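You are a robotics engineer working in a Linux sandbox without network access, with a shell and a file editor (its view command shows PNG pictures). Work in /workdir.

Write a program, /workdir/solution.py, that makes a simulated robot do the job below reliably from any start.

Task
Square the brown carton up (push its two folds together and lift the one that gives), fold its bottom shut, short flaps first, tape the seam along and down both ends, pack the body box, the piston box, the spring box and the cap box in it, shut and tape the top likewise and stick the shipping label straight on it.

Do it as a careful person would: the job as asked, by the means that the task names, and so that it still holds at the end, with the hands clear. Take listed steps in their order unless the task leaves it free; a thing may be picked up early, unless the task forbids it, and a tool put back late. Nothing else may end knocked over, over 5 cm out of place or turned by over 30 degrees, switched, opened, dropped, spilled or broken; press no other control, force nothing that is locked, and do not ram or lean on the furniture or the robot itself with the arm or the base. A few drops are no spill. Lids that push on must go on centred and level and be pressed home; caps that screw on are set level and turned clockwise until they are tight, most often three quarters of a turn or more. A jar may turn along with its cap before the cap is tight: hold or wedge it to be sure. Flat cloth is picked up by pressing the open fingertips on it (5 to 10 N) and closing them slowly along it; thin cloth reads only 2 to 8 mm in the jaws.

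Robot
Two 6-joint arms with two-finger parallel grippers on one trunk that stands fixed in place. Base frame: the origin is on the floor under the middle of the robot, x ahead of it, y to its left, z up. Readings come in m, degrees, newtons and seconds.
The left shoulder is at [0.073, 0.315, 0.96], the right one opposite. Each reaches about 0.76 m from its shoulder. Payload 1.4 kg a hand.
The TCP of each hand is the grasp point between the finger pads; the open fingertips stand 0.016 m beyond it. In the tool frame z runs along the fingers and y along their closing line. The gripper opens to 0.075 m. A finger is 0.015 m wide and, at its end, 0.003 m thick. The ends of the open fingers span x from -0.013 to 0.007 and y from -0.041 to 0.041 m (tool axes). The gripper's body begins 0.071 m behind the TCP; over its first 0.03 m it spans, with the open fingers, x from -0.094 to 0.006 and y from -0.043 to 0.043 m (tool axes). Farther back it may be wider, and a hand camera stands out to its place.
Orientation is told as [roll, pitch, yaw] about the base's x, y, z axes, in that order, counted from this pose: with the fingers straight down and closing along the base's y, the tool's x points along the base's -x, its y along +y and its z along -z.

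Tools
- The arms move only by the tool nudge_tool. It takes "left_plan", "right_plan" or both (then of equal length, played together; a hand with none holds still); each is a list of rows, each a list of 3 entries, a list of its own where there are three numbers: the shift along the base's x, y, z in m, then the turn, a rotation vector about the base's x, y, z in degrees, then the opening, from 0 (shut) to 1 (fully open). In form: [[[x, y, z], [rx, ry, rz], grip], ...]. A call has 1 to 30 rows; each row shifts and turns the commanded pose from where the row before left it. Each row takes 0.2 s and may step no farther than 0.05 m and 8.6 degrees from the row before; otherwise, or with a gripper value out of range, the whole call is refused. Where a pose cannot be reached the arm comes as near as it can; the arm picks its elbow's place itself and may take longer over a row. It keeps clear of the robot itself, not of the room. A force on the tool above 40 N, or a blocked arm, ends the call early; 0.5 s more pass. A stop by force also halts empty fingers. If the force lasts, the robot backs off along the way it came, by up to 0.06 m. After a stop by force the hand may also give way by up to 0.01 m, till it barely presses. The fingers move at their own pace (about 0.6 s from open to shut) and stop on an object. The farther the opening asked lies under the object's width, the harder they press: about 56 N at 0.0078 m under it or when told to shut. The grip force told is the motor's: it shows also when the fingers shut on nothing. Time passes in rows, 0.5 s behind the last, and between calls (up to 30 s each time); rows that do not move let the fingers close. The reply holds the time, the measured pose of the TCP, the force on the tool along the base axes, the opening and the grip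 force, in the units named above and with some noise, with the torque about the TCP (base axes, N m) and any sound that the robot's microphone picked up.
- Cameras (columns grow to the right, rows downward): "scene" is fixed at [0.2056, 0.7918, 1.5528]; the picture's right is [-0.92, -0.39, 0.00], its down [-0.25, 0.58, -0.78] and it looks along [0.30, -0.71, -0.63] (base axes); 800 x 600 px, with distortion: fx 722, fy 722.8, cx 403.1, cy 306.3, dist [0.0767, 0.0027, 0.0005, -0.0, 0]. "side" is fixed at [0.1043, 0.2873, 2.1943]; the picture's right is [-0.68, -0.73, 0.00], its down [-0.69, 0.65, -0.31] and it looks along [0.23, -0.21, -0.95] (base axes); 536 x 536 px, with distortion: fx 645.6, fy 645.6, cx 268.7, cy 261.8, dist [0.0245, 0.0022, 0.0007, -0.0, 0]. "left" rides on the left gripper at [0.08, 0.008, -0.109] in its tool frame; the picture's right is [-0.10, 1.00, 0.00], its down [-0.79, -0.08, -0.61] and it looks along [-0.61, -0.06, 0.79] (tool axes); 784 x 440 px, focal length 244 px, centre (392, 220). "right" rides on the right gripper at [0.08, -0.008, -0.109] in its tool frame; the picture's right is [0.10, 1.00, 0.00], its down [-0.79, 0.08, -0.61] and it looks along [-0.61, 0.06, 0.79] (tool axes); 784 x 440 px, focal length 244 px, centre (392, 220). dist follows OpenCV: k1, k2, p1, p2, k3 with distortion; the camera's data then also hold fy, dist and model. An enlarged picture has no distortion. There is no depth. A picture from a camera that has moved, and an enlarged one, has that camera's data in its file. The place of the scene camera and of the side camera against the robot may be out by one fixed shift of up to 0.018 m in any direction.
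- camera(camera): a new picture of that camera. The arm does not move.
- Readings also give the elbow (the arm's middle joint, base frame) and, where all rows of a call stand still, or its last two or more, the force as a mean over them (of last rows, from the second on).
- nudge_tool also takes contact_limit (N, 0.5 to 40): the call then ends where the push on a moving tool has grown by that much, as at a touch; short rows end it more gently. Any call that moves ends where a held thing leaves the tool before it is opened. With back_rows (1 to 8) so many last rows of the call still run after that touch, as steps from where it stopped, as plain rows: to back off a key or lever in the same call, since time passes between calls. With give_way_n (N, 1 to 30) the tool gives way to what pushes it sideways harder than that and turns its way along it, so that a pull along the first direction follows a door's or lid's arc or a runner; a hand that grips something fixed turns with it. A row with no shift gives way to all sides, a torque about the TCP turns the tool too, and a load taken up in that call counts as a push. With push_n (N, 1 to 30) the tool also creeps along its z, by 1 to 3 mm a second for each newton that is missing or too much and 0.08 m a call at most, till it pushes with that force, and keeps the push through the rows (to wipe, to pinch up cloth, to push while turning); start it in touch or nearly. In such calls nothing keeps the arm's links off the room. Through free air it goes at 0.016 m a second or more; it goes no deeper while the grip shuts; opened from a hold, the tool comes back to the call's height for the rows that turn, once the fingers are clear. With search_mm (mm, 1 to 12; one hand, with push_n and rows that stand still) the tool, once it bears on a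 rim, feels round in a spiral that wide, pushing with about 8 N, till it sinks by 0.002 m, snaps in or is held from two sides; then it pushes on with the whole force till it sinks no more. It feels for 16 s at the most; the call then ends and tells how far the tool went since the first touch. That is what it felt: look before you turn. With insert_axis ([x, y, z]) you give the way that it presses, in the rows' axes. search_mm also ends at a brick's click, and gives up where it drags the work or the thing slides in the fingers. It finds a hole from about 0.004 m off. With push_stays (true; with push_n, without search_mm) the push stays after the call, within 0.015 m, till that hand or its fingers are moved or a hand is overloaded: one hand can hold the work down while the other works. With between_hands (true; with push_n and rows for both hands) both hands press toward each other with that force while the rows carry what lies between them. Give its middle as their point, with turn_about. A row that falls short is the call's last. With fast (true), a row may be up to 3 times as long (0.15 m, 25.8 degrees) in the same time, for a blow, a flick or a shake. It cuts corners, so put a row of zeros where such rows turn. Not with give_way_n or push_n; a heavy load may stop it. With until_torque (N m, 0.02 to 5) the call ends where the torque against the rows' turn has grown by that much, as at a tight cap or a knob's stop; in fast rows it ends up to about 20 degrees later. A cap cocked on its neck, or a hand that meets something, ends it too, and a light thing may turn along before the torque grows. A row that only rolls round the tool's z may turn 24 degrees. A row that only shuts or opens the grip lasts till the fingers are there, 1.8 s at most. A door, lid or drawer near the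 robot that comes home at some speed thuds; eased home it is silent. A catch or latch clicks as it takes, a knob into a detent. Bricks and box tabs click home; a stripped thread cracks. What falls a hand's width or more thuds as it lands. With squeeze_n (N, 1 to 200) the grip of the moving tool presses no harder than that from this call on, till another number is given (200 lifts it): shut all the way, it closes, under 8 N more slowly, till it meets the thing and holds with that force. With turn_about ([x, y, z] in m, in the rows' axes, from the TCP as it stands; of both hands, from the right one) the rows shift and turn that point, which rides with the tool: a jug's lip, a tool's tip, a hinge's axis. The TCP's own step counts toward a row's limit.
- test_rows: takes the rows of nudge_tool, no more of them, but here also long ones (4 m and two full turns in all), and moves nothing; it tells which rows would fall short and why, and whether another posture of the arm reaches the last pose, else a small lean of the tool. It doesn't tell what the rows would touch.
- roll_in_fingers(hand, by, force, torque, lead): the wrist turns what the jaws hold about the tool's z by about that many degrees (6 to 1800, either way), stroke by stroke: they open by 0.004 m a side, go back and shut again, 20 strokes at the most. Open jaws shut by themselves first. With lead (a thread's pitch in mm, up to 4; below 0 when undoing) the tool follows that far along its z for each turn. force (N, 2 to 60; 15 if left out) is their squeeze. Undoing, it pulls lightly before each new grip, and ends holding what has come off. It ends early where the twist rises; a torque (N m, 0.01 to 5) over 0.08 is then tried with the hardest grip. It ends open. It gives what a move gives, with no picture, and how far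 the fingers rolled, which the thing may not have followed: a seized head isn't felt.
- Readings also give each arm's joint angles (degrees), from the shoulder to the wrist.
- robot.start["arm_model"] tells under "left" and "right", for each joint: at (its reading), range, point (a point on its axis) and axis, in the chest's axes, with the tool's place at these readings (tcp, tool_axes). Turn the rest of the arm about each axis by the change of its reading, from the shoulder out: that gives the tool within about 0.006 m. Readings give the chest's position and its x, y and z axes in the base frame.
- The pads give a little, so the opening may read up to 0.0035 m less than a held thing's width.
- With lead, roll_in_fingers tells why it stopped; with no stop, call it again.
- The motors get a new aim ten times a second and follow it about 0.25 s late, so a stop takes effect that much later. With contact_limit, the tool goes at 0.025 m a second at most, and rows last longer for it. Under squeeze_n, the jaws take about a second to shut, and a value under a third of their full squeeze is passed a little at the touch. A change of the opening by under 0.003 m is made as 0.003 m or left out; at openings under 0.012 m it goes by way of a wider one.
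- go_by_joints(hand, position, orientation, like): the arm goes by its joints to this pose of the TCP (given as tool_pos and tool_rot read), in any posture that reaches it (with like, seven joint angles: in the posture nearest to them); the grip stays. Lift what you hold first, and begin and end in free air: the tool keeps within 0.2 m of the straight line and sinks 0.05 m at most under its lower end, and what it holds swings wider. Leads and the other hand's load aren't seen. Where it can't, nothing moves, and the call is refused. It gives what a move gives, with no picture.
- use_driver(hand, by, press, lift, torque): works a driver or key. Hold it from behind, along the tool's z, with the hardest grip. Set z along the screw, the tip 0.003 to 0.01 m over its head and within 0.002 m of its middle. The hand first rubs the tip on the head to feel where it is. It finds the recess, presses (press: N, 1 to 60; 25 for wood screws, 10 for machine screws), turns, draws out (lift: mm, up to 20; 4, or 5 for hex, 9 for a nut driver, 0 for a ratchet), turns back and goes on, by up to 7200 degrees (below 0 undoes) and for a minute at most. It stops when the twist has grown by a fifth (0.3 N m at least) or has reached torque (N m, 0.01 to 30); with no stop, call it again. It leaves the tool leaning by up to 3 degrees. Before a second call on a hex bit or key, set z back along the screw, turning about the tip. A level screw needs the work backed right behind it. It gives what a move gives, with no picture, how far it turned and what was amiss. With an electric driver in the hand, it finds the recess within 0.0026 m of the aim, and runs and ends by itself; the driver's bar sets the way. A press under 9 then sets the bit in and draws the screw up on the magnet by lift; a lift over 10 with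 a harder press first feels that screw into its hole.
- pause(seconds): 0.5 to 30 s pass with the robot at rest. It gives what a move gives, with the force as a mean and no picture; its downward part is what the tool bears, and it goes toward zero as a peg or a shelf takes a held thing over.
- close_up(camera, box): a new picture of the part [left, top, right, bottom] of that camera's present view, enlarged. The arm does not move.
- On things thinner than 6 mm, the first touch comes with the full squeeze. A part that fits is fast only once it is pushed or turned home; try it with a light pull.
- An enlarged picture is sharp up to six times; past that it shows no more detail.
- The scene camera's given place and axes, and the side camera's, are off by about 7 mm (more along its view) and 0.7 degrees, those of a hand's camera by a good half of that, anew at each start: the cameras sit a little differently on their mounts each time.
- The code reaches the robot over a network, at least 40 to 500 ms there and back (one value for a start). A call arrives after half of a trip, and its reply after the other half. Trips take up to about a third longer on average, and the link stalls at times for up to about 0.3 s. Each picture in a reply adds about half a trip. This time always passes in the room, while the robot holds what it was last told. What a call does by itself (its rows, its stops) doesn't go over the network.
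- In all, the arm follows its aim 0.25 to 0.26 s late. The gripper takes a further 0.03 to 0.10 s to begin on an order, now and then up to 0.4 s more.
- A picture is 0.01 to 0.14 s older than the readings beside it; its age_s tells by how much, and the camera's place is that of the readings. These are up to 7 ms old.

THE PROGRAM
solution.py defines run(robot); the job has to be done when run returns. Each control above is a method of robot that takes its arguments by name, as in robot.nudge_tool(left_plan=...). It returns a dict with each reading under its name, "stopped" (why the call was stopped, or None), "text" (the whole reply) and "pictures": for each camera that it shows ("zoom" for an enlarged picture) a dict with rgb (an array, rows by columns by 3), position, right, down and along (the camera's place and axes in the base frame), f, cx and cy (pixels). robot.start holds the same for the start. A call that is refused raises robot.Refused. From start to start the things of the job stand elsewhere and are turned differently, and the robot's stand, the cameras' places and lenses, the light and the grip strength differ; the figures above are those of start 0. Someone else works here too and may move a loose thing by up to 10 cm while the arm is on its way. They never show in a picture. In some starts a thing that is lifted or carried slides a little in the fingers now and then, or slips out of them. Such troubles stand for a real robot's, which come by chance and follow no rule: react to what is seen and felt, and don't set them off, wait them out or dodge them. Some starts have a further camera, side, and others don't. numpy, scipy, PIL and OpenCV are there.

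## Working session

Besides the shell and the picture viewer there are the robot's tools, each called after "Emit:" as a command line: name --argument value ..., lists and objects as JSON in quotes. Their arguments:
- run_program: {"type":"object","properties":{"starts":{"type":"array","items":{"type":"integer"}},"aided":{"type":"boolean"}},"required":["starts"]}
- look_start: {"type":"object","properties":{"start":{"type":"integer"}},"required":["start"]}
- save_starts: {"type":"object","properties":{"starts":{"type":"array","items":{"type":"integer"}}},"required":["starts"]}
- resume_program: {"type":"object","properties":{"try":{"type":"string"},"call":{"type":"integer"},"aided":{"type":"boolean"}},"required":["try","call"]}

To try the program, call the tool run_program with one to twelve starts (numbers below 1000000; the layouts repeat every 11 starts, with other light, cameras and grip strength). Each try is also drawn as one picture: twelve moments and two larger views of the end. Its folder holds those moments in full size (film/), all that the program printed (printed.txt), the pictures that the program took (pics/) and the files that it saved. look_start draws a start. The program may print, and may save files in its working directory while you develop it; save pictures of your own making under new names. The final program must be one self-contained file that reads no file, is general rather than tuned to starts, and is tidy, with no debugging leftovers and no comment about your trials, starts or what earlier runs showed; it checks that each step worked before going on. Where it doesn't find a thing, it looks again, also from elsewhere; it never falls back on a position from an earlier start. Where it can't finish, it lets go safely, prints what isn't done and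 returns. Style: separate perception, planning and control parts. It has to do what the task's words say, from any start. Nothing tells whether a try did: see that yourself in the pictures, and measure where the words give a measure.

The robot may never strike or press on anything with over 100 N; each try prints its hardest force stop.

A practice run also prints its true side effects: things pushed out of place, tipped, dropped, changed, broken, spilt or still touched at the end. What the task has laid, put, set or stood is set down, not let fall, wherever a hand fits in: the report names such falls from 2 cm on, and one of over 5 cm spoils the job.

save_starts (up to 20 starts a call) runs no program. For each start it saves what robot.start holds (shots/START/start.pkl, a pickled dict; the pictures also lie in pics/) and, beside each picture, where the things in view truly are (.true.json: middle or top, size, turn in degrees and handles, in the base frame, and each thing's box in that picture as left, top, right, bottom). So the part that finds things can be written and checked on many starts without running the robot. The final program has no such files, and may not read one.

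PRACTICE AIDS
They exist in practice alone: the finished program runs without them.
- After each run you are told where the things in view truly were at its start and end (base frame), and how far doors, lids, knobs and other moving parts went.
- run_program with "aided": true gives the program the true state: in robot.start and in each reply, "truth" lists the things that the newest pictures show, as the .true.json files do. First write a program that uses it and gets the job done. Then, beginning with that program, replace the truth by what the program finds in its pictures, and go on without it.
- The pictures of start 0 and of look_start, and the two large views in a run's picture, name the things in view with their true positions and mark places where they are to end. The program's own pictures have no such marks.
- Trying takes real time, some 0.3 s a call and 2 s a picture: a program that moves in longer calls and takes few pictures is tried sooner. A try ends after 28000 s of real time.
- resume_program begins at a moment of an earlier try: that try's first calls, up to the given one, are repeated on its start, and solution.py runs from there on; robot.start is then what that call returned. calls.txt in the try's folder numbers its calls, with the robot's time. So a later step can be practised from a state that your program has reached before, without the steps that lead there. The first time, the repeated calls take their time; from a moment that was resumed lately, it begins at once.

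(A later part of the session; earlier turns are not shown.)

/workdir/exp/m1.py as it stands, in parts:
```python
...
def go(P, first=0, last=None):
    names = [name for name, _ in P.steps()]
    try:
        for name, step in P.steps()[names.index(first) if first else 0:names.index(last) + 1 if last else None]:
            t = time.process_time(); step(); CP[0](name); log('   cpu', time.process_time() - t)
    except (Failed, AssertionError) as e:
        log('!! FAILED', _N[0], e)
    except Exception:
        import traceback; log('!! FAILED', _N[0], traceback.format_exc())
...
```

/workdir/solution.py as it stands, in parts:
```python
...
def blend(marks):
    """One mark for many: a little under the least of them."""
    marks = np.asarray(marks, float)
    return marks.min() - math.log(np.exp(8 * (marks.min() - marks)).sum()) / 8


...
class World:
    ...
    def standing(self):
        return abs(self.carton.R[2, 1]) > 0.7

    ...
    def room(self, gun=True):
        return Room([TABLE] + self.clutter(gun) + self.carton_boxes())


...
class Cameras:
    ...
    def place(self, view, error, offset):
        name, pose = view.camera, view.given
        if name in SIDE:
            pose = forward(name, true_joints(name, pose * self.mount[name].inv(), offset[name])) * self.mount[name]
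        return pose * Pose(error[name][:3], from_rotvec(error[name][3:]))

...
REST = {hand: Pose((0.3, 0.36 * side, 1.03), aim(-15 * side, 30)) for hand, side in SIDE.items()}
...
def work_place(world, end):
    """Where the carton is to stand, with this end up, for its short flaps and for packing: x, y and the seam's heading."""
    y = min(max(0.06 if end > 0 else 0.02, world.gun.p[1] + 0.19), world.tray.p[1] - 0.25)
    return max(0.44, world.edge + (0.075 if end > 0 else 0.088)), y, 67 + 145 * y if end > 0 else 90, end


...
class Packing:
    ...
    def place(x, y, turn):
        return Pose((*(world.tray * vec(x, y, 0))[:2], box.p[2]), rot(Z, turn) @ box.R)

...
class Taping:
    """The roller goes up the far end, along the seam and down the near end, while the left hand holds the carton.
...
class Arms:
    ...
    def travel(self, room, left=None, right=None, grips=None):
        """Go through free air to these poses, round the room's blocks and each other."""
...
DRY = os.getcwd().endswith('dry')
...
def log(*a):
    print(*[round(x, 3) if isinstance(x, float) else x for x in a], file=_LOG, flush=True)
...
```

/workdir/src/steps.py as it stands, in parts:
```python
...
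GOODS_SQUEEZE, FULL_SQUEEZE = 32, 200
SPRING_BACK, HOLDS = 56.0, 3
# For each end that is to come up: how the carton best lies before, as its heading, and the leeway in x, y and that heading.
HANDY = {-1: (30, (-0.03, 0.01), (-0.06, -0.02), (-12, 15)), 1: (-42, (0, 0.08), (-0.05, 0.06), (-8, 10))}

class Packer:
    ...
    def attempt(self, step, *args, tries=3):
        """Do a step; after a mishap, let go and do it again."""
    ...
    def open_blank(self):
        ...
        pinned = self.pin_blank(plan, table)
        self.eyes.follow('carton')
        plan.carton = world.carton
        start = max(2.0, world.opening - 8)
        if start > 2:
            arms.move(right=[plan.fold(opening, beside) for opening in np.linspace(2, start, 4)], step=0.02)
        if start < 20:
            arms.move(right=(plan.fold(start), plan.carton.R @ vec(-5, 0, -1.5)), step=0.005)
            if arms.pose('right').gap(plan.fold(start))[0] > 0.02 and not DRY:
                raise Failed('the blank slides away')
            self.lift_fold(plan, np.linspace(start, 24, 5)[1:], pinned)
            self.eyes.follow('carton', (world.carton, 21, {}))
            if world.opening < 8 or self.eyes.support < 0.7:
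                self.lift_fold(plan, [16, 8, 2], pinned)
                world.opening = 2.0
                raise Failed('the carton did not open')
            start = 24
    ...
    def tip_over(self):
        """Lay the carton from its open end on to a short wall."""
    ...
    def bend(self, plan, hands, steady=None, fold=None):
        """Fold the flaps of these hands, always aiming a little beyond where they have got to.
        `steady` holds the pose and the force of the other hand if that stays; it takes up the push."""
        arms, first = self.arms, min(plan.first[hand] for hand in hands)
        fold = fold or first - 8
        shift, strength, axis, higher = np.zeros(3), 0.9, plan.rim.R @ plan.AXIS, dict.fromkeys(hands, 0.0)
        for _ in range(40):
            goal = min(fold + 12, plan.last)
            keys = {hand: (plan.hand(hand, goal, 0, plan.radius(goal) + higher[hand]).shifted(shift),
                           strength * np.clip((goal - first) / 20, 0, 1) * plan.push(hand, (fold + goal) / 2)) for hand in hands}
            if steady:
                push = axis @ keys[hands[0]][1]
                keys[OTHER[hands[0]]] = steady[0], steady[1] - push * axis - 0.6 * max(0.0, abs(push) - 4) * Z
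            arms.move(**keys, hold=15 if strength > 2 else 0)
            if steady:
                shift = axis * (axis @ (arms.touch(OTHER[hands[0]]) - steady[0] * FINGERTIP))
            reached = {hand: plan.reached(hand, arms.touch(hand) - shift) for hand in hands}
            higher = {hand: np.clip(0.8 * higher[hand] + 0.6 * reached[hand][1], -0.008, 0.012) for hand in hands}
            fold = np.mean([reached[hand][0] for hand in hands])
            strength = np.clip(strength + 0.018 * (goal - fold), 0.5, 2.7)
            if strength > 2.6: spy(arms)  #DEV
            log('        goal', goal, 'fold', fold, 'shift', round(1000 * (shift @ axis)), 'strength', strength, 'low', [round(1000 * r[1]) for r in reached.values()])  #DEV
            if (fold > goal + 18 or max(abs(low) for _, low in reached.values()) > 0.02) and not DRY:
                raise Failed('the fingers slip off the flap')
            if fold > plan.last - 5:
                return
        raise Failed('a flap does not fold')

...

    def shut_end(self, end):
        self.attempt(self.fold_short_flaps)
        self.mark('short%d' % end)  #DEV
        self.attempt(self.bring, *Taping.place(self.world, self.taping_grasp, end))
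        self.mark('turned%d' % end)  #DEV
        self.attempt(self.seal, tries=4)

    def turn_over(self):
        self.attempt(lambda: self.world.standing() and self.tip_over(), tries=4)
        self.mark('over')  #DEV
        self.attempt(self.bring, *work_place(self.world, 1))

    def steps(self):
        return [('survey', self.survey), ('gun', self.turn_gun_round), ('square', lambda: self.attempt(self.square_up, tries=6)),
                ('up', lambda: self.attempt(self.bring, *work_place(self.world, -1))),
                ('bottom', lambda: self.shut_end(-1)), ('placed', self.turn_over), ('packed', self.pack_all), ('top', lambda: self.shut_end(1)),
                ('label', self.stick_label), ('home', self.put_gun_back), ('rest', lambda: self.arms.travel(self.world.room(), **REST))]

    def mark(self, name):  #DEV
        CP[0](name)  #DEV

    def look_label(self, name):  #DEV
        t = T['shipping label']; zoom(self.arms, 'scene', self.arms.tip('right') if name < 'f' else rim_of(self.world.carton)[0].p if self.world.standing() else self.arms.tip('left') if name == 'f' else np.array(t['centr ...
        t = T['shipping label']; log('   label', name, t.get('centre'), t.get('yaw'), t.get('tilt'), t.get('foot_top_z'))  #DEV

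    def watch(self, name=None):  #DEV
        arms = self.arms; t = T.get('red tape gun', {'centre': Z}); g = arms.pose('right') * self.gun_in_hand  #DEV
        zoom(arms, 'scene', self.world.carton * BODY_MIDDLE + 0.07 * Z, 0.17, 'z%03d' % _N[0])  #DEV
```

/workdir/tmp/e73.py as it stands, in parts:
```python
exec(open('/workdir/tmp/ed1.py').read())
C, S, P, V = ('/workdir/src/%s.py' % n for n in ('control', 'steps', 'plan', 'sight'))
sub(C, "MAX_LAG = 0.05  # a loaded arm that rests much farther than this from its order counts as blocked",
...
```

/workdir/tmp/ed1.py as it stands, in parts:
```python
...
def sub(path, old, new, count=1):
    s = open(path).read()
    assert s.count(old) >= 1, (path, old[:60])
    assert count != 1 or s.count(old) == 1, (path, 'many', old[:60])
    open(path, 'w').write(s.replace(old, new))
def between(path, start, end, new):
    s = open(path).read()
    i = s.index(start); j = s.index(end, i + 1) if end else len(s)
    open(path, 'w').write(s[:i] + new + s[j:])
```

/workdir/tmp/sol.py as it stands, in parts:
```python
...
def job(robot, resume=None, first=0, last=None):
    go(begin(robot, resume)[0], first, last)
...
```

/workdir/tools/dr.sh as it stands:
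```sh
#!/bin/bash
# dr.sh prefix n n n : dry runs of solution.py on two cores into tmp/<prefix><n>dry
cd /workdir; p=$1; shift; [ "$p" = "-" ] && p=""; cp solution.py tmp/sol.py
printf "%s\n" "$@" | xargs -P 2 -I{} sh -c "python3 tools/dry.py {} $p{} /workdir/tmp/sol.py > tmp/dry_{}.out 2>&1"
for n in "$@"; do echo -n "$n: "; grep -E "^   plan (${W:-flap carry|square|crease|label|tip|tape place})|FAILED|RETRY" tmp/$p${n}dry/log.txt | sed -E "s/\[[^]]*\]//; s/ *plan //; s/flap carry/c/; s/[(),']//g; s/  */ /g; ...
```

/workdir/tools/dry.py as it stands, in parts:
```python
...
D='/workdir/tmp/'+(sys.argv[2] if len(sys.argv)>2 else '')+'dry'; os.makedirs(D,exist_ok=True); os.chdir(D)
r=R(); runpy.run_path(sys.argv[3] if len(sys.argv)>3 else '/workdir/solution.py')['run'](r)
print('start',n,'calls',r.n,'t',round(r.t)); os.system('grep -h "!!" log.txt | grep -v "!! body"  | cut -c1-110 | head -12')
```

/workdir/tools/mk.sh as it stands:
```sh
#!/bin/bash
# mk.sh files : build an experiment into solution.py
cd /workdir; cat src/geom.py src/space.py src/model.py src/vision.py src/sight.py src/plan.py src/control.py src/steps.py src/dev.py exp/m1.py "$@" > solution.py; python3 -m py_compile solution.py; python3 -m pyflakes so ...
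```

```bash
cd /workdir && cat src/control.py; sed -n '/^class World/,$p' src/model.py src/space.py | head -70; head -20 src/geom.py
```

```text
# ---------------------------------------------------------------------------
# Control
# ---------------------------------------------------------------------------

JOINT_DRAG = np.array([0.22, 0.9, 0.45, 0.45, 0.58, 0.42])
NO_FORCE = np.zeros(3)
MAX_GIVE, HIDDEN_GIVE = 0.098, 0.0007
# An arm counts as blocked if it rests too far from its order: it may lag by so much, and by so much more for each newton that it pushes with.
FREE_LAG, LAG_PER_NEWTON, LOADED_LAG = 0.034, 0.005, 0.045


class Failed(Exception):
    """A step of the job did not work."""


class Arms:
    """Moves the two soft arms, aiming off so that they stand where wanted and push as wanted."""

    def __init__(self, robot):
        self.robot = robot
        self.reading = robot.start
        self.offset = {hand: np.zeros(9) for hand in SIDE}
        self.order = {hand: self._told(hand) for hand in SIDE}
        self.goal = {hand: (self.pose(hand), NO_FORCE) for hand in SIDE}
        self.drag = {hand: np.zeros(6) for hand in SIDE}
        self.trim = {hand: np.zeros(6) for hand in SIDE}
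        self.grip = {hand: min(1.0, self.width(hand) / FULL_OPENING) for hand in SIDE}
        self.point = {hand: FINGERTIP for hand in SIDE}
        self.load = {hand: None for hand in SIDE}
        self.held = {hand: None for hand in SIDE}
        self.astray = set()
        self.sounds = ''

    def _told(self, hand):
        return Pose(self.reading[hand + '_tool_pos'], from_rpy(self.reading[hand + '_tool_rot']))

    def joints(self, hand):
        return true_joints(hand, self._told(hand), self.offset[hand])

    def pose(self, hand):
        return forward(hand, self.joints(hand))

    def tip(self, hand):
        return self.pose(hand) * self.point[hand]

    def touch(self, hand):
        """Where the tip of a pushing hand is: the links give a little, which the readings do not show."""
        return self.tip(hand) - HIDDEN_GIVE * self.goal[hand][1]

    def width(self, hand):
        return self.reading[hand + '_width']

    def force(self, hand):
        return np.array(self.reading[hand + '_force'], float)

    def heard(self, sound):
        """Whether there was this sound since the last time of asking."""
        sounds, self.sounds = self.sounds, ''
        return sound in sounds

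    def idle(self):
        """The hands that neither hold nor push anything."""
        return [hand for hand in SIDE if not self.goal[hand][1].any() and self.held[hand] is None and self.load[hand] is None]

    def shape(self, hand):
        return hand_spheres(self.width(hand), self.held[hand])

    def spheres(self, hand):
        return arm_spheres(hand, self.joints(hand), self.shape(hand))

    def _bearing(self, hand, q):
        """The joints' torques that carry the hand's load."""
        middle, weight = self.load[hand] or (FINGERTIP, 0.0)
        return jacobian(hand, q, middle)[2] * weight

    def _rebase(self, hand):
        """A stop makes the arm's pose its order; a load has pulled it part of the way down since."""
        q = self.joints(hand)
        sunk = 0.6 * np.degrees(self._bearing(hand, q) / JOINT_STIFFNESS) if self.width(hand) > 0.01 else 0.0
        self.order[hand] = told_pose(hand, q + sunk, self.offset[hand])
        self.goal[hand] = self.pose(hand), NO_FORCE
        self.astray.add(hand)

    def _regain(self, hand):
        """Make sure of the order of an arm in free air that has been stopped."""
        order = self.order[hand]
        try:
            self.reading = self.robot.go_by_joints(hand=hand, position=order.p.tolist(), orientation=to_rpy(order.R).tolist(),
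                                                   like=list(self.reading[hand + '_joint angles']))
            self.astray.discard(hand)
        except self.robot.Refused:
            pass
        log('   ! regain', _N[0], hand, hand not in self.astray, self.pose(hand).gap(self.goal[hand][0]))  #DEV

    def _aimed(self, hand, q, step, force):
        """The order under which the arm, arriving by this step, stands at q and pushes with this force."""
        self.drag[hand] = np.clip(self.drag[hand] + step / 0.15, -1, 1)
        slope = jacobian(hand, q, self.point[hand])[:3]
        torque = slope.T @ force
        give = np.linalg.norm(slope @ (torque / JOINT_STIFFNESS))
        torque /= max(1.0, give / MAX_GIVE, (give - LAG_PER_NEWTON * np.linalg.norm(force)) / FREE_LAG)
        torque = torque + self._bearing(hand, q)
        GIVE.append((hand, np.degrees(torque / JOINT_STIFFNESS), step, np.linalg.norm(jacobian(hand, q, np.zeros(3))[:3] @ (torque / JOINT_STIFFNESS))))  #DEV
        return told_pose(hand, q + np.degrees(torque / JOINT_STIFFNESS) + JOINT_DRAG * self.drag[hand] + self.trim[hand], self.offset[hand])

    def _eased(self, hand, q):
        """An order that leaves a loaded arm standing at q without lagging too far: friction holds it there."""
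        order, here = self.order[hand], told_pose(hand, q, self.offset[hand])
        least = told_pose(hand, q + 0.88 * np.degrees(self._bearing(hand, q) / JOINT_STIFFNESS), self.offset[hand])
        lag, sag = order.gap(here)[0], least.gap(here)[0]
        if self.load[hand] is None or lag < max(LOADED_LAG, sag) + 0.002:
            return order
        return order.toward(least, min(1.0, (lag - LOADED_LAG) / (lag - sag)))

    def _row_count(self, aims, stride):
        gaps = [self.order[hand].gap(aim) for hand, aim in aims.items()]
        return max(1, *(math.ceil(max(distance, angle / 172) / stride) for distance, angle in gaps))

    def _extend(self, plans, aims, count):
        """Add so many rows that take the hands' orders to these aims."""
        for hand, aim in aims.items():
            order, self.order[hand] = self.order[hand], aim
            plans[hand] += [[((aim.p - order.p) / count).tolist(), (rotvec(aim.R @ order.R.T) / count).tolist(), float(self.grip[hand])]] * count

    def _send(self, plans, ends, hold, options):
        """Run rows that end at these joint angles. Gives the reason if they did not run to the end."""
        eased = {hand: self._eased(hand, q) for hand, q in ends.items()}
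        easing = any(eased[hand] is not self.order[hand] for hand in ends)
        if hold or easing:
            self._extend(plans, {hand: self.order[hand] for hand in ends}, max(hold, 2 * easing))
        if easing:
            self._extend(plans, eased, self._row_count(eased, 0.049))
        self.reading = self.robot.nudge_tool(**{hand + '_plan': rows for hand, rows in plans.items()}, **options)
        LAG[:] = [easing, {hand: self.order[hand].gap(self._told(hand))[0] for hand in ends if self.load[hand]}]  #DEV
        text = self.reading['text']
        self.sounds += ''.join(line for line in text.splitlines() if line.startswith('heard'))
        for hand in SIDE:
            if self.reading['stopped'] or hand + ' hand out of reach' in text:
                self._rebase(hand)
        return self.reading['stopped'] or ('out of reach' if 'out of reach' in text else None)

    def _play(self, ways, grips, hold, stride=0.049, **options):
        """Run lists of (joint angles, force), one for each moving hand. Gives the reason if they did not run to the end."""
        orders = {hand: [] for hand in ways}
        for hand, way in ways.items():
            last = inverse(hand, self.goal[hand][0])[0]
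            for q, force in way:
                orders[hand].append(self._aimed(hand, q, q - last, force))
                last = q
            self.goal[hand] = (forward(hand, last), way[-1][1])
            self.grip[hand] = grips.get(hand, self.grip[hand])
        plans, rows, stop = {hand: [] for hand in ways}, 0, None
        room = 30 - max(hold, 2) - 2
        for k in range(len(next(iter(orders.values())))):
            aims = {hand: orders[hand][k] for hand in ways}
            if rows and rows + self._row_count(aims, stride) > room:
                stop = self._send(plans, {hand: way[k - 1][0] for hand, way in ways.items()}, 0, options)
                plans, rows = {hand: [] for hand in ways}, 0
                if stop:
                    break
            count = max(min(self._row_count(aims, stride), room), self._row_count(aims, 0.049))
            self._extend(plans, aims, count)
            rows += count
        else:
            stop = self._send(plans, {hand: way[-1][0] for hand, way in ways.items()}, hold, options)
        trace(self, ways)  #DEV
        return stop

    def move(self, left=None, right=None, grips=None, step=0.03, turn=6.0, hold=1, **options):
        """Go in straight lines through poses, or (pose, force) pairs; two hands keep in step."""
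        grips = grips or {}
        keys = {hand: [key if isinstance(key, tuple) else (key, NO_FORCE) for key in (way if isinstance(way, list) else [way])]
                for hand, way in (('left', left), ('right', right)) if way is not None}
        count = max([len(way) for way in keys.values()] + [1])
        for hand in grips:
            keys.setdefault(hand, [self.goal[hand]])
        keys = {hand: [self.goal[hand]] + way + way[-1:] * (count - len(way)) for hand, way in keys.items()}
        ways = {hand: [] for hand in keys}
        for k in range(count):
            legs = {hand: way[k:k + 2] for hand, way in keys.items()}
            n = max(1, *(math.ceil(max(*(np.array(a.gap(b)) / (step, turn)), np.linalg.norm(g - f) / 2.5) - 1e-6)
                         for (a, f), (b, g) in legs.values()))
            for hand, ((a, f), (b, g)) in legs.items():
                ways[hand] += [(inverse(hand, a.toward(b, s))[0], f + s * (g - f)) for s in np.arange(1, n + 1) / n]
        self._follow(ways, grips, hold, **options)

    def _follow(self, ways, grips, hold, **options):
        """Run these ways. After a harmless stop, go on once more, slowly, from where the arms have got to."""
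        pushing = {hand: (inverse(hand, pose)[0], force) for hand, (pose, force) in self.goal.items() if force.any()}
        stop = self._play(ways, grips, hold, **options)
        if stop and 'force' not in stop and not ('held thing' in stop and any(self.load.values())):
            reached = np.argmin(sum(np.abs([q - self.joints(hand) for q, _ in way]).max(axis=1) for hand, way in ways.items()))
            rest = {hand: way[reached:] for hand, way in ways.items()}
            kept = {hand: [key] * len(next(iter(rest.values()))) for hand, key in pushing.items()}
            stop = self._play({**kept, **rest}, grips, hold, **{**options, 'stride': 0.012})
        if stop and stop != 'out of reach':
            raise Failed('an arm was stopped')

    def steer(self, keys, extra, spare):
        """Go to each hand's (pose, expected force), pushing with `extra` besides, and correct that by the miss, up to `spare`."""
        self.move(**{hand: (pose, force + extra.get(hand, NO_FORCE)) for hand, (pose, force) in keys.items()}, hold=0)
        for hand, (pose, _) in keys.items():
            slope = jacobian(hand, self.joints(hand), self.point[hand])[:3]
            give = slope / JOINT_STIFFNESS @ slope.T + 0.001 * np.eye(3)
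            force = extra.get(hand, NO_FORCE) + 0.7 * np.linalg.solve(give, pose * self.point[hand] - self.tip(hand))
            extra[hand] = force * spare / max(spare, np.linalg.norm(force))

    def push(self, hold=1, **forces):
        """Push with these forces from where the hands stand."""
        self.move(**{hand: (self.pose(hand), force) for hand, force in forces.items()}, hold=hold)

    def feel_down(self, *hands, reach=0.024, drift=NO_FORCE):
        """Lower hands in small steps till each meets something. Gives the heights at which they stand then."""
        free, going = {hand: self.force(hand)[2] for hand in hands}, list(hands)
        for _ in range(round(reach / 0.002)):
            self.move(**{hand: self.goal[hand][0].shifted(0.002 * (drift - Z)) for hand in going}, step=0.001, hold=0)
            going = [hand for hand in going if self.force(hand)[2] < max(free[hand], 0) + 4 and self.pose(hand).p[2] < self.goal[hand][0].p[2] + 0.007]
            if DRY: going = [hand for hand in going if self.tip(hand)[2] > TABLE_Z + 0.001]  #DEV
            if not going:
                return [self.tip(hand)[2] for hand in hands]
        raise Failed('a hand met nothing')

    def settle(self, *hands, within=0.0015):
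        """Correct the aim of hands in free air till they stand where they were sent."""
        for _ in range(3):
            errors = {hand: inverse(hand, self.goal[hand][0])[0] - self.joints(hand) for hand in hands
                      if np.linalg.norm(self.goal[hand][0] * self.point[hand] - self.tip(hand)) > within}
            if not errors:
                return
            for hand, error in errors.items():
                onward = error * self.drag[hand] > 0.05
                self.trim[hand] = np.clip(self.trim[hand] + np.where(onward, error, 0), -1.5, 1.5)
                self.drag[hand] = np.where(np.abs(error) > 0.1, np.sign(error), self.drag[hand])
            self.move(**{hand: self.goal[hand] for hand in errors}, hold=0, stride=0.012)

    def set_grip(self, hold=3, **grips):
        self.move(grips=grips, hold=hold)

    def wait(self, seconds):
        self.reading = self.robot.pause(seconds=seconds)

    def travel(self, room, left=None, right=None, grips=None):
        """Go through free air to these poses, round the room's blocks and each other."""
        grips = grips or {}
        goals = {hand: pose for hand, pose in (('left', left), ('right', right)) if pose is not None}
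        for hand in goals:
            self.trim[hand] = np.zeros(6)
            if hand in self.astray:
                self._regain(hand)
        shapes = {hand: hand_spheres(max(self.width(hand), FULL_OPENING * grips.get(hand, 0)), self.held[hand]) for hand in SIDE}
        options = []
        for turns in itertools.permutations(goals):
            spheres, ways, gap = {hand: self.spheres(hand) for hand in SIDE}, {}, 1.0
            for hand in turns:
                ways[hand], least = route(hand, self.pose(hand), goals[hand], room, shapes[hand], spheres[OTHER[hand]])
                spheres[hand], gap = arm_spheres(hand, ways[hand][-1], shapes[hand]), min(gap, least)
            options.append((gap, ways))
            if gap > 0.012:
                break
        gap, ways = max(options, key=lambda option: option[0])
        if gap < 0.012: log('   !! route gap', round(gap, 3), list(ways))  #DEV
        ends = [arm_spheres(hand, ways[hand][-1], shapes[hand]) if hand in ways else self.spheres(hand) for hand in SIDE]
        if min(gap, clearance(*ends)) < -0.01:
            raise Failed('there is no free way for the arms')
        count = max(len(way) for way in ways.values())
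        together = {hand: way + way[-1:] * (count - len(way)) for hand, way in ways.items()}
        legs = [{hand: way} for hand, way in ways.items()]
        if len(ways) == 2 and all(clearance(arm_spheres('left', a, shapes['left']), arm_spheres('right', b, shapes['right'])) > 0.05
                                  for a, b in zip(together['left'], together['right'])):
            legs = [together]
        shutting = {hand: grip for hand, grip in grips.items() if grip < self.grip[hand]}
        opening = {hand: grip for hand, grip in grips.items() if hand not in shutting}
        for leg in legs:
            if self._play({hand: [(q, NO_FORCE) for q in way] for hand, way in leg.items()}, opening, 1):
                raise Failed('an arm was stopped on its way')
        for hand, pose in goals.items():
            if self.pose(hand).gap(pose)[0] > 0.025:
                self._regain(hand)
        if shutting:
            self.move(grips=shutting, hold=2)

    def picture(self, camera, box=None):
        reply = self.robot.camera(camera=camera) if box is None else self.robot.close_up(camera=camera, box=[int(v) for v in box])
        seen(self, reply)  #DEV
        return reply['pictures'][camera if box is None else 'zoom']
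class World:
    """What is known of the things on the bench, and the room that they leave to the arms."""

    def __init__(self):
        self.carton = self.gun = self.gun_home = self.label = self.tray = self.edge = None
        self.goods, self.opening, self.flaps = {}, 2.0, {}

    def things(self):
        things = {'carton': self.carton, 'gun': self.gun, 'label': self.label, 'tray': self.tray, **self.goods}
        return {name: pose for name, pose in things.items() if pose is not None}

    def note(self, name, pose):
        if name in GOODS:
            self.goods[name] = pose
        else:
            setattr(self, name, pose)

    def looks(self, name, pose):
        return looks(name, pose, self.opening, self.flaps)

    def standing(self):
        return abs(self.carton.R[2, 1]) > 0.7

    def holds(self, name):
        """Whether this box lies in the carton."""
        x, _, z = self.carton.inv() * self.goods[name].p
        return abs(x) < LENGTH / 2 and 0 < z < WIDTH

    def slack(self):
        """By how many degrees the carton's opening may change unnoticed."""
        return 0.2 if self.flaps.get(('front', -1), 0) > 70 else 3.0 if self.standing() else 10.0

    def fixtures(self):
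        """What stays in place, with the board behind the bench's working part and the basket and the wall to its right."""
        (x, y, _), feeder = self.tray.p, self.label
        board = Box(Pose((x + 0.25, y - 0.30, TABLE_Z), rot(Y, 25)) * Pose((0.05, 0, 0.18)), (0.05, 0.26, 0.19))
        basket = Box(Pose((x + 0.215, y - 0.795, TABLE_Z)), (0.125, 0.15, 0.08))
        wall = Box(Pose((0.5, feeder.p[1] - 0.42, 1.0)), (1, 0.2, 1))
        return TRUNK + [board, basket, wall, Box(self.tray, TRAY_HALF), Box(feeder * Pose((0, 0.013, -0.0375)), FEEDER_HALF + (0, 0.013, 0))]

    def clutter(self, gun=True):
        return self.fixtures() + [Box(pose, GOODS_HALF) for pose in self.goods.values()] + (gun_boxes(self.gun) if gun and self.gun else [])

    def carton_boxes(self):
        return list(carton_boxes(self.carton, self.opening, self.flaps).values())

    def room(self, gun=True):
        return Room([TABLE] + self.clutter(gun) + self.carton_boxes())


# ---------------------------------------------------------------------------
# Planning: room for the arms
# ---------------------------------------------------------------------------

TABLE_Z = 0.74
FULL_OPENING = 0.075
FINGERTIP = vec(0, 0, 0.016)

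# Spheres (x, y, z in the tool's axes, radius) that stand for one shut finger and for the rest of the hand.
FINGER_SPHERES = np.array([
    [0.0005, 0.001, 0.010, 0.006], [-0.005, 0.001, -0.002, 0.010], [-0.007, 0.003, -0.023, 0.013], [-0.027, 0.003, -0.025, 0.010],
    [-0.008, 0.011, -0.052, 0.015], [-0.040, 0.010, -0.046, 0.014], [-0.063, 0.012, -0.056, 0.013], [-0.084, 0.013, -0.063, 0.012]])
PALM_SPHERES = np.array([
    [-0.012, 0.026, -0.078, 0.020], [-0.012, -0.026, -0.078, 0.020], [-0.076, 0.026, -0.078, 0.020],
    [-0.076, -0.026, -0.078, 0.020], [-0.046, 0, -0.098, 0.042], [-0.044, 0, -0.135, 0.034],
    [0.010, 0, -0.123, 0.012], [0.048, 0, -0.123, 0.012], [0.087, 0, -0.121, 0.023]])
LINK_SHARES = np.array([(1 - s) * np.eye(4)[i] + s * np.eye(4)[i + 1]
                        for i, n in enumerate((5, 6, 2)) for s in np.linspace(0, 1, n + 1)[1:]])
LINKS = len(LINK_SHARES) + 1
FINGERS = slice(LINKS + len(PALM_SPHERES), LINKS + len(PALM_SPHERES) + 2 * len(FINGER_SPHERES))
import itertools
import math
import numpy as np
import cv2
from scipy.spatial.transform import Rotation

# ---------------------------------------------------------------------------
# Geometry
# ---------------------------------------------------------------------------

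X, Y, Z = np.eye(3)
TOOL_DOWN = np.diag([-1.0, 1.0, -1.0])


def vec(*values):
    return np.array(values, float)


def unit(v):
    v = np.asarray(v, float)
```

```bash
cd /workdir && mkdir -p old/v73 && cp src/*.py old/v73/ && cat > tmp/e74.py <<'EOF'
exec(open('/workdir/tmp/ed1.py').read())
S = '/workdir/src/steps.py'
between(S, "    def shut_end(self, end):", "    def mark(self, name):  #DEV", '''    def shut_end(self, end):
        self.attempt(self.fold_short_flaps)
        self.mark('short%d' % end)  #DEV
        self.attempt(self.bring, *Taping.place(self.world, self.taping_grasp, end))
        self.mark('turned%d' % end)  #DEV
        self.attempt(self.seal, tries=4)

    def turn_up(self, end):
        self.attempt(self.bring, *work_place(self.world, end))

    def turn_over(self):
        self.attempt(lambda: self.world.standing() and self.tip_over(), tries=4)
        self.mark('over')  #DEV
        self.turn_up(TOP)

    def rest(self):
        self.arms.travel(self.world.room(), **REST)

    def steps(self):
        return [('finding the things', self.survey),
                ('laying the tape gun ready', self.turn_gun_round),
                ('squaring the carton up', lambda: self.attempt(self.square_up, tries=6)),
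                ('standing it with its bottom up', lambda: self.turn_up(BOTTOM)),
                ('shutting and taping the bottom', lambda: self.shut_end(BOTTOM)),
                ('turning the carton over', self.turn_over),
                ('packing the boxes', self.pack_all),
                ('shutting and taping the top', lambda: self.shut_end(TOP)),
                ('sticking the label on', self.stick_label),
                ('putting the tape gun back', self.put_gun_back),
                ('taking the hands away', self.rest)]

    def give_up(self):
        """Set down what the hands hold and take them clear of the work, as far as that can be done."""
        if self.world.edge is None:
            return
        for step in (self.let_go, self.rest):
            try:
                step()
            except (Failed, self.arms.robot.Refused) as trouble:
                print('While letting go:', trouble)

''')
sub(S, "SPRING_BACK, HOLDS = 56.0, 3\n", "SPRING_BACK, HOLDS = 56.0, 3\nBOTTOM, TOP = -1, 1\n")
sub(S, "HANDY = {-1: (30, (-0.03, 0.01), (-0.06, -0.02), (-12, 15)), 1: (-42,", "HANDY = {BOTTOM: (30, (-0.03, 0.01), (-0.06, -0.02), (-12, 15)), TOP: (-42,")
M = '/workdir/exp/m1.py'
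sub(M, "    names = [name for name, _ in P.steps()]\n", "    names = 'survey gun square up bottom placed packed top label home rest'.split()\n")
sub(M, "for name, step in P.steps()[names.index(first)", "for name, (_, step) in list(zip(names, P.steps()))[names.index(first)")
EOF
cat tmp/ed1.py; python3 tmp/e74.py; grep -n "\bTOP\b\|\bBOTTOM\b" src/*.py | cut -c1-140
cat > src/main.py <<'EOF'


def run(robot):
    packer = Packer(robot)
    steps = packer.steps()
    for index, (_, step) in enumerate(steps):
        try:
            step()
        except (Failed, robot.Refused) as trouble:
            print('Cannot go on:', trouble)
            packer.give_up()
            print('Not done:', '; '.join(name for name, _ in steps[index:]))
            return
    print('The carton is packed, taped and labelled.')
EOF
cat > src/head.py <<'EOF'
"""Square a carton up, shut and tape its bottom, pack four boxes in it, shut and tape its top, and label it.

Geometry and the models of the arms and the things come first. Perception fits these models to the pictures,
planning chooses grasps, places and ways within the arms' reach, and control plays them and checks each step.
Lengths are in metres, angles in degrees and forces in newtons.
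"""
EOF
cat > tools/final.py <<'EOF'
import re, sys
parts = 'head geom space model vision sight plan control steps main'.split()
text = ''.join(open('/workdir/src/%s.py' % p).read() for p in parts)
text = ''.join(l for l in text.splitlines(True) if not l.rstrip().endswith('#DEV'))
text = text.replace(' and not DRY', '').replace(' or DRY', '')
text = re.sub(r'\n{4,}', '\n\n\n', text)
text = re.sub(r'if \((.*)\):\n', lambda m: 'if %s:\n' % m[1] if m[1].startswith('fold > goal') else m[0], text)
assert 'DRY' not in text and 'DEV' not in text and 'log(' not in text.replace('np.log(', '').replace('math.log(', '')
open(sys.argv[1] if len(sys.argv) > 1 else '/workdir/solution.py', 'w').write(text)
EOF
python3 tools/final.py tmp/final.py && wc tmp/final.py && python3 -m py_compile tmp/final.py; python3 -m pyflakes tmp/final.py; grep -n "^# [A-Z]" tmp/final.py
```

```text
import re
def sub(path, old, new, count=1):
    s = open(path).read()
    assert s.count(old) >= 1, (path, old[:60])
    assert count != 1 or s.count(old) == 1, (path, 'many', old[:60])
    open(path, 'w').write(s.replace(old, new))
def between(path, start, end, new):
    s = open(path).read()
    i = s.index(start); j = s.index(end, i + 1) if end else len(s)
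    open(path, 'w').write(s[:i] + new + s[j:])
src/plan.py:205:    TOP = 0.010
src/plan.py:217:        point[2] = TABLE_Z + self.TOP + off
src/plan.py:721:    END, TOP, DROP = LENGTH / 2 + CARD + 0.008, 0.009, 0.055
src/plan.py:739:        early = [self.hand(-self.END - 0.022, -self.DROP), self.hand(-self.END - 0.022, 0.01), self.hand(-0.05, self.TOP)]
src/plan.py:740:        late = [self.hand(place, self.TOP) for place in (-0.05, 0.02, self.END)] + [self.hand(self.END + 0.005, -self.DROP, 
src/steps.py:10:BOTTOM, TOP = -1, 1
src/steps.py:12:HANDY = {BOTTOM: (30, (-0.03, 0.01), (-0.06, -0.02), (-12, 15)), TOP: (-42, (0, 0.08), (-0.05, 0.06), (-8, 10))}
src/steps.py:703:        arms, wall, top, foot = self.arms, -plan.END, plan.TOP, -plan.DROP
src/steps.py:726:        arms, wall, top, foot = self.arms, plan.END, plan.TOP, -plan.DROP
src/steps.py:755:            self.roll(plan, (place, plan.TOP, -press * Z))
src/steps.py:877:        self.turn_up(TOP)
src/steps.py:886:                ('standing it with its bottom up', lambda: self.turn_up(BOTTOM)),
src/steps.py:887:                ('shutting and taping the bottom', lambda: self.shut_end(BOTTOM)),
src/steps.py:890:                ('shutting and taping the top', lambda: self.shut_end(TOP)),
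  3029  18647 155359 tmp/final.py
14:# Geometry
134:# Kinematics
230:# Planning: room for the arms
237:# Spheres (x, y, z in the tool's axes, radius) that stand for one shut finger and for the rest of the hand.
418:# The things of the job
472:# How the things look: blocks in their own axes, each with its colour.
538:# Perception: pictures and outlines
541:# Colours by their tint (log red/green, log green/blue, against white): hue in degrees, its tolerance, least strength.
797:# Perception: the cameras and where things are
998:# Planning: where the hands go for each step
1863:# Control
1869:# An arm counts as blocked if it rests too far from its order: it may lag by so much, and by so much more for each newton that it pushes with.
2143:# Control: the steps of the job
2150:# For each end that is to come up: how the carton best lies before, as its heading, and the leeway in x, y and that heading.
python3.13: No module named pyflakes
```

```bash
cd /workdir && cat > exp/j1.py <<'EOF'
spy = lambda arms: None
_look_label = Packer.look_label
Packer.look_label = lambda P, name: _look_label(P, name) if name == 'g' else None
def run(robot):
    job(robot)
EOF
tools/mk.sh exp/j1.py && timeout 500 tools/dr.sh - 3 4 | cut -c1-250
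```

```text
3: square 0.984;c 0 R back 1 1.046;tape place 0.181;c 0 L front 1 1.195;tip 0.288;c 180 R L 1 1.187;tape place 0.104;c 180 L front 1 1.187;crease L 1 0.619;label place 0.048;label 1 -1 0.293; margin  arms 0.019
4: square 0.992;c 0 R back 1 0.423;tape place 0.175;c 0 L front 1 1.196;tip 0.277;c 180 R L 1 1.185;tape place 0.083;c 0 R back 1 1.196;crease L 1 0.56;label place 0.113;label 1 -1 0.307; margin  arms 
```

Emit:
run_program --starts '[41,44,52,55,56,57,58,59,60,61,62,65]' --aided true

```text
start 41: the program ran to its end; ended at 980 s after 579 calls; force stops 0; side effects: carton back bottom is still touched; carton front bottom is still touched; tape gun is still touched; picture: runs/073_start41/film.png
truly, at the start (base frame, m): brown carton middle [0.455, 0.102, 0.742], turned -72.0 degrees; body box middle [0.437, 0.387, 0.762], turned -88.0 degrees; brown carton inside top [0.415, 0.089, 0.818], turned -72.0 degrees; piston box middle [0.437, 0.299, 0.762], turned -93.0 degrees; spring box middle [0.559, 0.387, 0.762], turned -91.0 degrees; cap box middle [0.559, 0.299, 0.762], turned -87.0 degrees; shipping label middle [0.434, -0.424, 0.815], turned -98.0 degrees; brown carton front bottom flap middle [0.373, 0.076, 0.742], turned to 0.0 degrees (shut 90.0, open 0.0); brown carton back bottom flap middle [0.418, -0.067, 0.751], turned to 0.0 degrees (shut 90.0, open 0.0); brown carton left bottom flap middle [0.368, 0.105, 0.748], turned to 0.0 degrees (shut 90.0, open 0.0); brown carton back wall middle [0.5, -0.041, 0.751], turned to 178.0 degrees (shut 90.0, open 0.0); brown carton left wall middle [0.446, 0.13, 0.748], turned to 2.0 degrees (shut 90.0, open 0.0); grey goods tray middle [0.498, 0.343, 0.745],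 turned -90.0 degrees; brown carton left top flap middle [0.525, 0.155, 0.748], turned to 0.0 degrees (shut 90.0, open 0.0); brown carton front top flap middle [0.538, 0.128, 0.742], turned to 0.0 degrees (shut 90.0, open 0.0); brown carton back top flap middle [0.583, -0.015, 0.751], turned to 0.0 degrees (shut 90.0, open 0.0)
truly, at the end (base frame, m): body box middle [0.437, 0.387, 0.762], turned -88.0 degrees; brown carton inside top [0.468, 0.026, 0.906], turned -19.0 degrees; piston box middle [0.437, 0.299, 0.762], turned -93.0 degrees; spring box middle [0.559, 0.387, 0.762], turned -91.0 degrees; cap box middle [0.559, 0.299, 0.762], turned -87.0 degrees; shipping label middle [0.434, -0.424, 0.815], turned -98.0 degrees; brown carton left bottom flap middle [0.406, 0.046, 0.908], turned to 90.0 degrees (shut 90.0, open 0.0); brown carton left wall middle [0.37, 0.06, 0.864], turned to 87.6 degrees (shut 90.0, open 0.0); red tape gun middle [0.606, -0.022, 1.012], turned -27.0 degrees; brown carton front bottom flap middle [0.456, -0.01, 0.912], turned to 90.3 degrees (shut 90.0, open 0.0); brown carton back bottom flap middle [0.487, 0.061, 0.912], turned to 90.3 degrees (shut 90.0, open 0.0); brown carton back wall middle [0.499, 0.097, 0.864], turned to 92.4 degrees (shut 90.0, open 0.0); brown carton left top flap middle [0.37, 0.06, 0.781], turned to -0.0 degrees (shut 90.0, open 0.0); brown carton right bottom flap middle [0.537, 0.004, 0.908], turned to 90.1 degrees (shut 90.0, open 0.0); brown carton back top flap middle [0.498, 0.095, 0.778], turned to 3.2 degrees (shut 90.0, open 0.0); brown carton right wall middle [0.573, -0.009, 0.864], turned to 87.6 degrees (shut 90.0, open 0.0)
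truly, parts that move: brown carton front bottom flap turns from 90 (shut) to 0 (open) degrees: 0 at the start, -2.2 to 90.3 on the way, 90.3 at the end; brown carton back bottom flap turns from 90 (shut) to 0 (open) degrees: 0 at the start, -5.5 to 90.3 on the way, 90.3 at the end; brown carton left bottom flap turns from 90 (shut) to 0 (open) degrees: 0 at the start, 0 to 146.1 on the way, 90 at the end; brown carton back wall turns from 90 (shut) to 0 (open) degrees: 178 at the start, 45 to 178 on the way, 92.4 at the end; brown carton left wall turns from 90 (shut) to 0 (open) degrees: 2 at the start, 2 to 135 on the way, 87.6 at the end; brown carton left top flap turns from 90 (shut) to 0 (open) degrees: 0 at the start, 0 to 0 on the way, -0 at the end; brown carton front top flap turns from 90 (shut) to 0 (open) degrees: 0 at the start, -5 to 2.8 on the way, -2.2 at the end; brown carton back top flap turns from 90 (shut) to 0 (open) degrees: 0 at the start, 0 to 7.8 on the way, 3.2 at the end
Trying again: the tape does not take
Trying again: the tape does not take
Trying again: the tape does not take

start 44: the program ran to its end; ended at 967 s after 583 calls; force stops 0; side effects: carton back bottom is still touched; carton front bottom is still touched; tape gun is still touched; picture: runs/073_start44/film.png
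truly, at the start (base frame, m): body box middle [0.487, 0.387, 0.762], turned -88.0 degrees; brown carton inside top [0.494, 0.098, 0.818], turned -106.0 degrees; piston box middle [0.487, 0.299, 0.762], turned -93.0 degrees; spring box middle [0.609, 0.387, 0.762], turned -91.0 degrees; cap box middle [0.609, 0.299, 0.762], turned -87.0 degrees; shipping label middle [0.503, -0.382, 0.815], turned -115.0 degrees; brown carton back bottom flap middle [0.41, -0.034, 0.751], turned to 0.0 degrees (shut 90.0, open 0.0); brown carton right bottom flap middle [0.406, -0.064, 0.744], turned to -0.0 degrees (shut 90.0, open 0.0); brown carton back wall middle [0.494, -0.057, 0.751], turned to 178.0 degrees (shut 90.0, open 0.0); brown carton right wall middle [0.485, -0.087, 0.744], turned to 2.0 degrees (shut 90.0, open 0.0); brown carton front bottom flap middle [0.451, 0.11, 0.742], turned to 0.0 degrees (shut 90.0, open 0.0); brown carton left bottom flap middle [0.463, 0.138, 0.748], turned to 0.0 degrees (shut 90.0, open 0.0); brown carton left wall middle [0.542, 0.116, 0.748], turned to 2.0 degrees (shut 90.0, open 0.0); brown carton right top flap middle [0.565, -0.109, 0.744], turned to -0.0 degrees (shut 90.0, open 0.0); brown carton back top flap middle [0.577, -0.081, 0.751], turned to 0.0 degrees (shut 90.0, open 0.0); grey goods tray middle [0.548, 0.343, 0.745], turned -90.0 degrees
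truly, at the end (base frame, m): brown carton middle [0.489, -0.047, 0.864], turned -24.0 degrees; body box middle [0.487, 0.387, 0.762], turned -88.0 degrees; brown carton inside top [0.521, 0.023, 0.906], turned -24.0 degrees; piston box middle [0.487, 0.299, 0.762], turned -93.0 degrees; spring box middle [0.609, 0.387, 0.762], turned -91.0 degrees; cap box middle [0.609, 0.299, 0.762], turned -87.0 degrees; shipping label middle [0.503, -0.382, 0.815], turned -115.0 degrees; brown carton left bottom flap middle [0.46, 0.048, 0.908], turned to 90.0 degrees (shut 90.0, open 0.0); brown carton left wall middle [0.426, 0.065, 0.864], turned to 87.7 degrees (shut 90.0, open 0.0); red tape gun middle [0.661, -0.045, 1.005], turned -30.0 degrees; brown carton front bottom flap middle [0.505, -0.013, 0.912], turned to 90.3 degrees (shut 90.0, open 0.0); brown carton back bottom flap middle [0.542, 0.055, 0.912], turned to 90.3 degrees (shut 90.0, open 0.0); brown carton back wall middle [0.558, 0.09, 0.864], turned to 92.3 degrees (shut 90.0, open 0.0); brown carton left top flap middle [0.426, 0.065, 0.781], turned to 0.0 degrees (shut 90.0, open 0.0); brown carton right bottom flap middle [0.587, -0.006, 0.908], turned to 90.1 degrees (shut 90.0, open 0.0); brown carton back top flap middle [0.557, 0.089, 0.778], turned to 2.0 degrees (shut 90.0, open 0.0)
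truly, parts that move: brown carton back bottom flap turns from 90 (shut) to 0 (open) degrees: 0 at the start, -5.9 to 90.3 on the way, 90.3 at the end; brown carton right bottom flap turns from 90 (shut) to 0 (open) degrees: -0 at the start, -0 to 137.6 on the way, 90.1 at the end; brown carton back wall turns from 90 (shut) to 0 (open) degrees: 178 at the start, 45 to 178 on the way, 92.3 at the end; brown carton right wall turns from 90 (shut) to 0 (open) degrees: 2 at the start, 2 to 92.1 on the way, 87.7 at the end; brown carton front bottom flap turns from 90 (shut) to 0 (open) degrees: 0 at the start, -2.2 to 90.3 on the way, 90.3 at the end; brown carton left bottom flap turns from 90 (shut) to 0 (open) degrees: 0 at the start, 0 to 144.5 on the way, 90 at the end; brown carton left wall turns from 90 (shut) to 0 (open) degrees: 2 at the start, 2 to 135 on the way, 87.7 at the end; brown carton right top flap turns from 90 (shut) to 0 (open) degrees: -0 at the start, -0 to 0.1 on the way, 0.1 at the end
Trying again: the tape does not take
Trying again: the tape does not take
Trying again: the tape does not take

start 52: the program ran to its end; ended at 949 s after 578 calls; force stops 0; side effects: carton back bottom is still touched; carton front bottom is still touched; tape gun is still touched; picture: runs/073_start52/film.png
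truly, at the start (base frame, m): brown carton middle [0.455, 0.102, 0.742], turned -72.0 degrees; body box middle [0.437, 0.387, 0.762], turned -88.0 degrees; brown carton inside top [0.415, 0.089, 0.818], turned -72.0 degrees; piston box middle [0.437, 0.299, 0.762], turned -93.0 degrees; spring box middle [0.559, 0.387, 0.762], turned -91.0 degrees; cap box middle [0.559, 0.299, 0.762], turned -87.0 degrees; shipping label middle [0.434, -0.424, 0.815], turned -98.0 degrees; brown carton front bottom flap middle [0.373, 0.076, 0.742], turned to 0.0 degrees (shut 90.0, open 0.0); brown carton left bottom flap middle [0.368, 0.105, 0.748], turned to 0.0 degrees (shut 90.0, open 0.0); brown carton back bottom flap middle [0.418, -0.067, 0.751], turned to 0.0 degrees (shut 90.0, open 0.0); brown carton left wall middle [0.446, 0.13, 0.748], turned to 2.0 degrees (shut 90.0, open 0.0); brown carton back wall middle [0.5, -0.041, 0.751], turned to 178.0 degrees (shut 90.0, open 0.0); brown carton left top flap middle [0.525, 0.155, 0.748], turned to 0.0 degrees (shut 90.0, open 0.0); brown carton front top flap middle [0.538, 0.128, 0.742], turned to 0.0 degrees (shut 90.0, open 0.0); brown carton back top flap middle [0.583, -0.015, 0.751], turned to 0.0 degrees (shut 90.0, open 0.0); red tape gun middle [0.522, -0.212, 0.769], turned 10.0 degrees
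truly, at the end (base frame, m): body box middle [0.437, 0.387, 0.762], turned -88.0 degrees; brown carton inside top [0.496, 0.014, 0.906], turned -17.0 degrees; piston box middle [0.437, 0.299, 0.762], turned -93.0 degrees; spring box middle [0.559, 0.387, 0.762], turned -91.0 degrees; cap box middle [0.559, 0.299, 0.762], turned -87.0 degrees; shipping label middle [0.434, -0.424, 0.815], turned -98.0 degrees; brown carton left bottom flap middle [0.432, 0.033, 0.908], turned to 90.0 degrees (shut 90.0, open 0.0); brown carton left wall middle [0.396, 0.045, 0.864], turned to 88.3 degrees (shut 90.0, open 0.0); red tape gun middle [0.629, -0.028, 1.013], turned -22.0 degrees; brown carton front bottom flap middle [0.485, -0.023, 0.912], turned to 90.3 degrees (shut 90.0, open 0.0); brown carton back bottom flap middle [0.512, 0.05, 0.912], turned to 90.0 degrees (shut 90.0, open 0.0); brown carton back wall middle [0.523, 0.087, 0.864], turned to 91.7 degrees (shut 90.0, open 0.0); brown carton left top flap middle [0.396, 0.045, 0.781], turned to 0.0 degrees (shut 90.0, open 0.0); brown carton right bottom flap middle [0.565, -0.005, 0.908], turned to 90.1 degrees (shut 90.0, open 0.0); brown carton back top flap middle [0.522, 0.086, 0.778], turned to 1.9 degrees (shut 90.0, open 0.0); grey goods tray middle [0.498, 0.343, 0.745], turned -90.0 degrees
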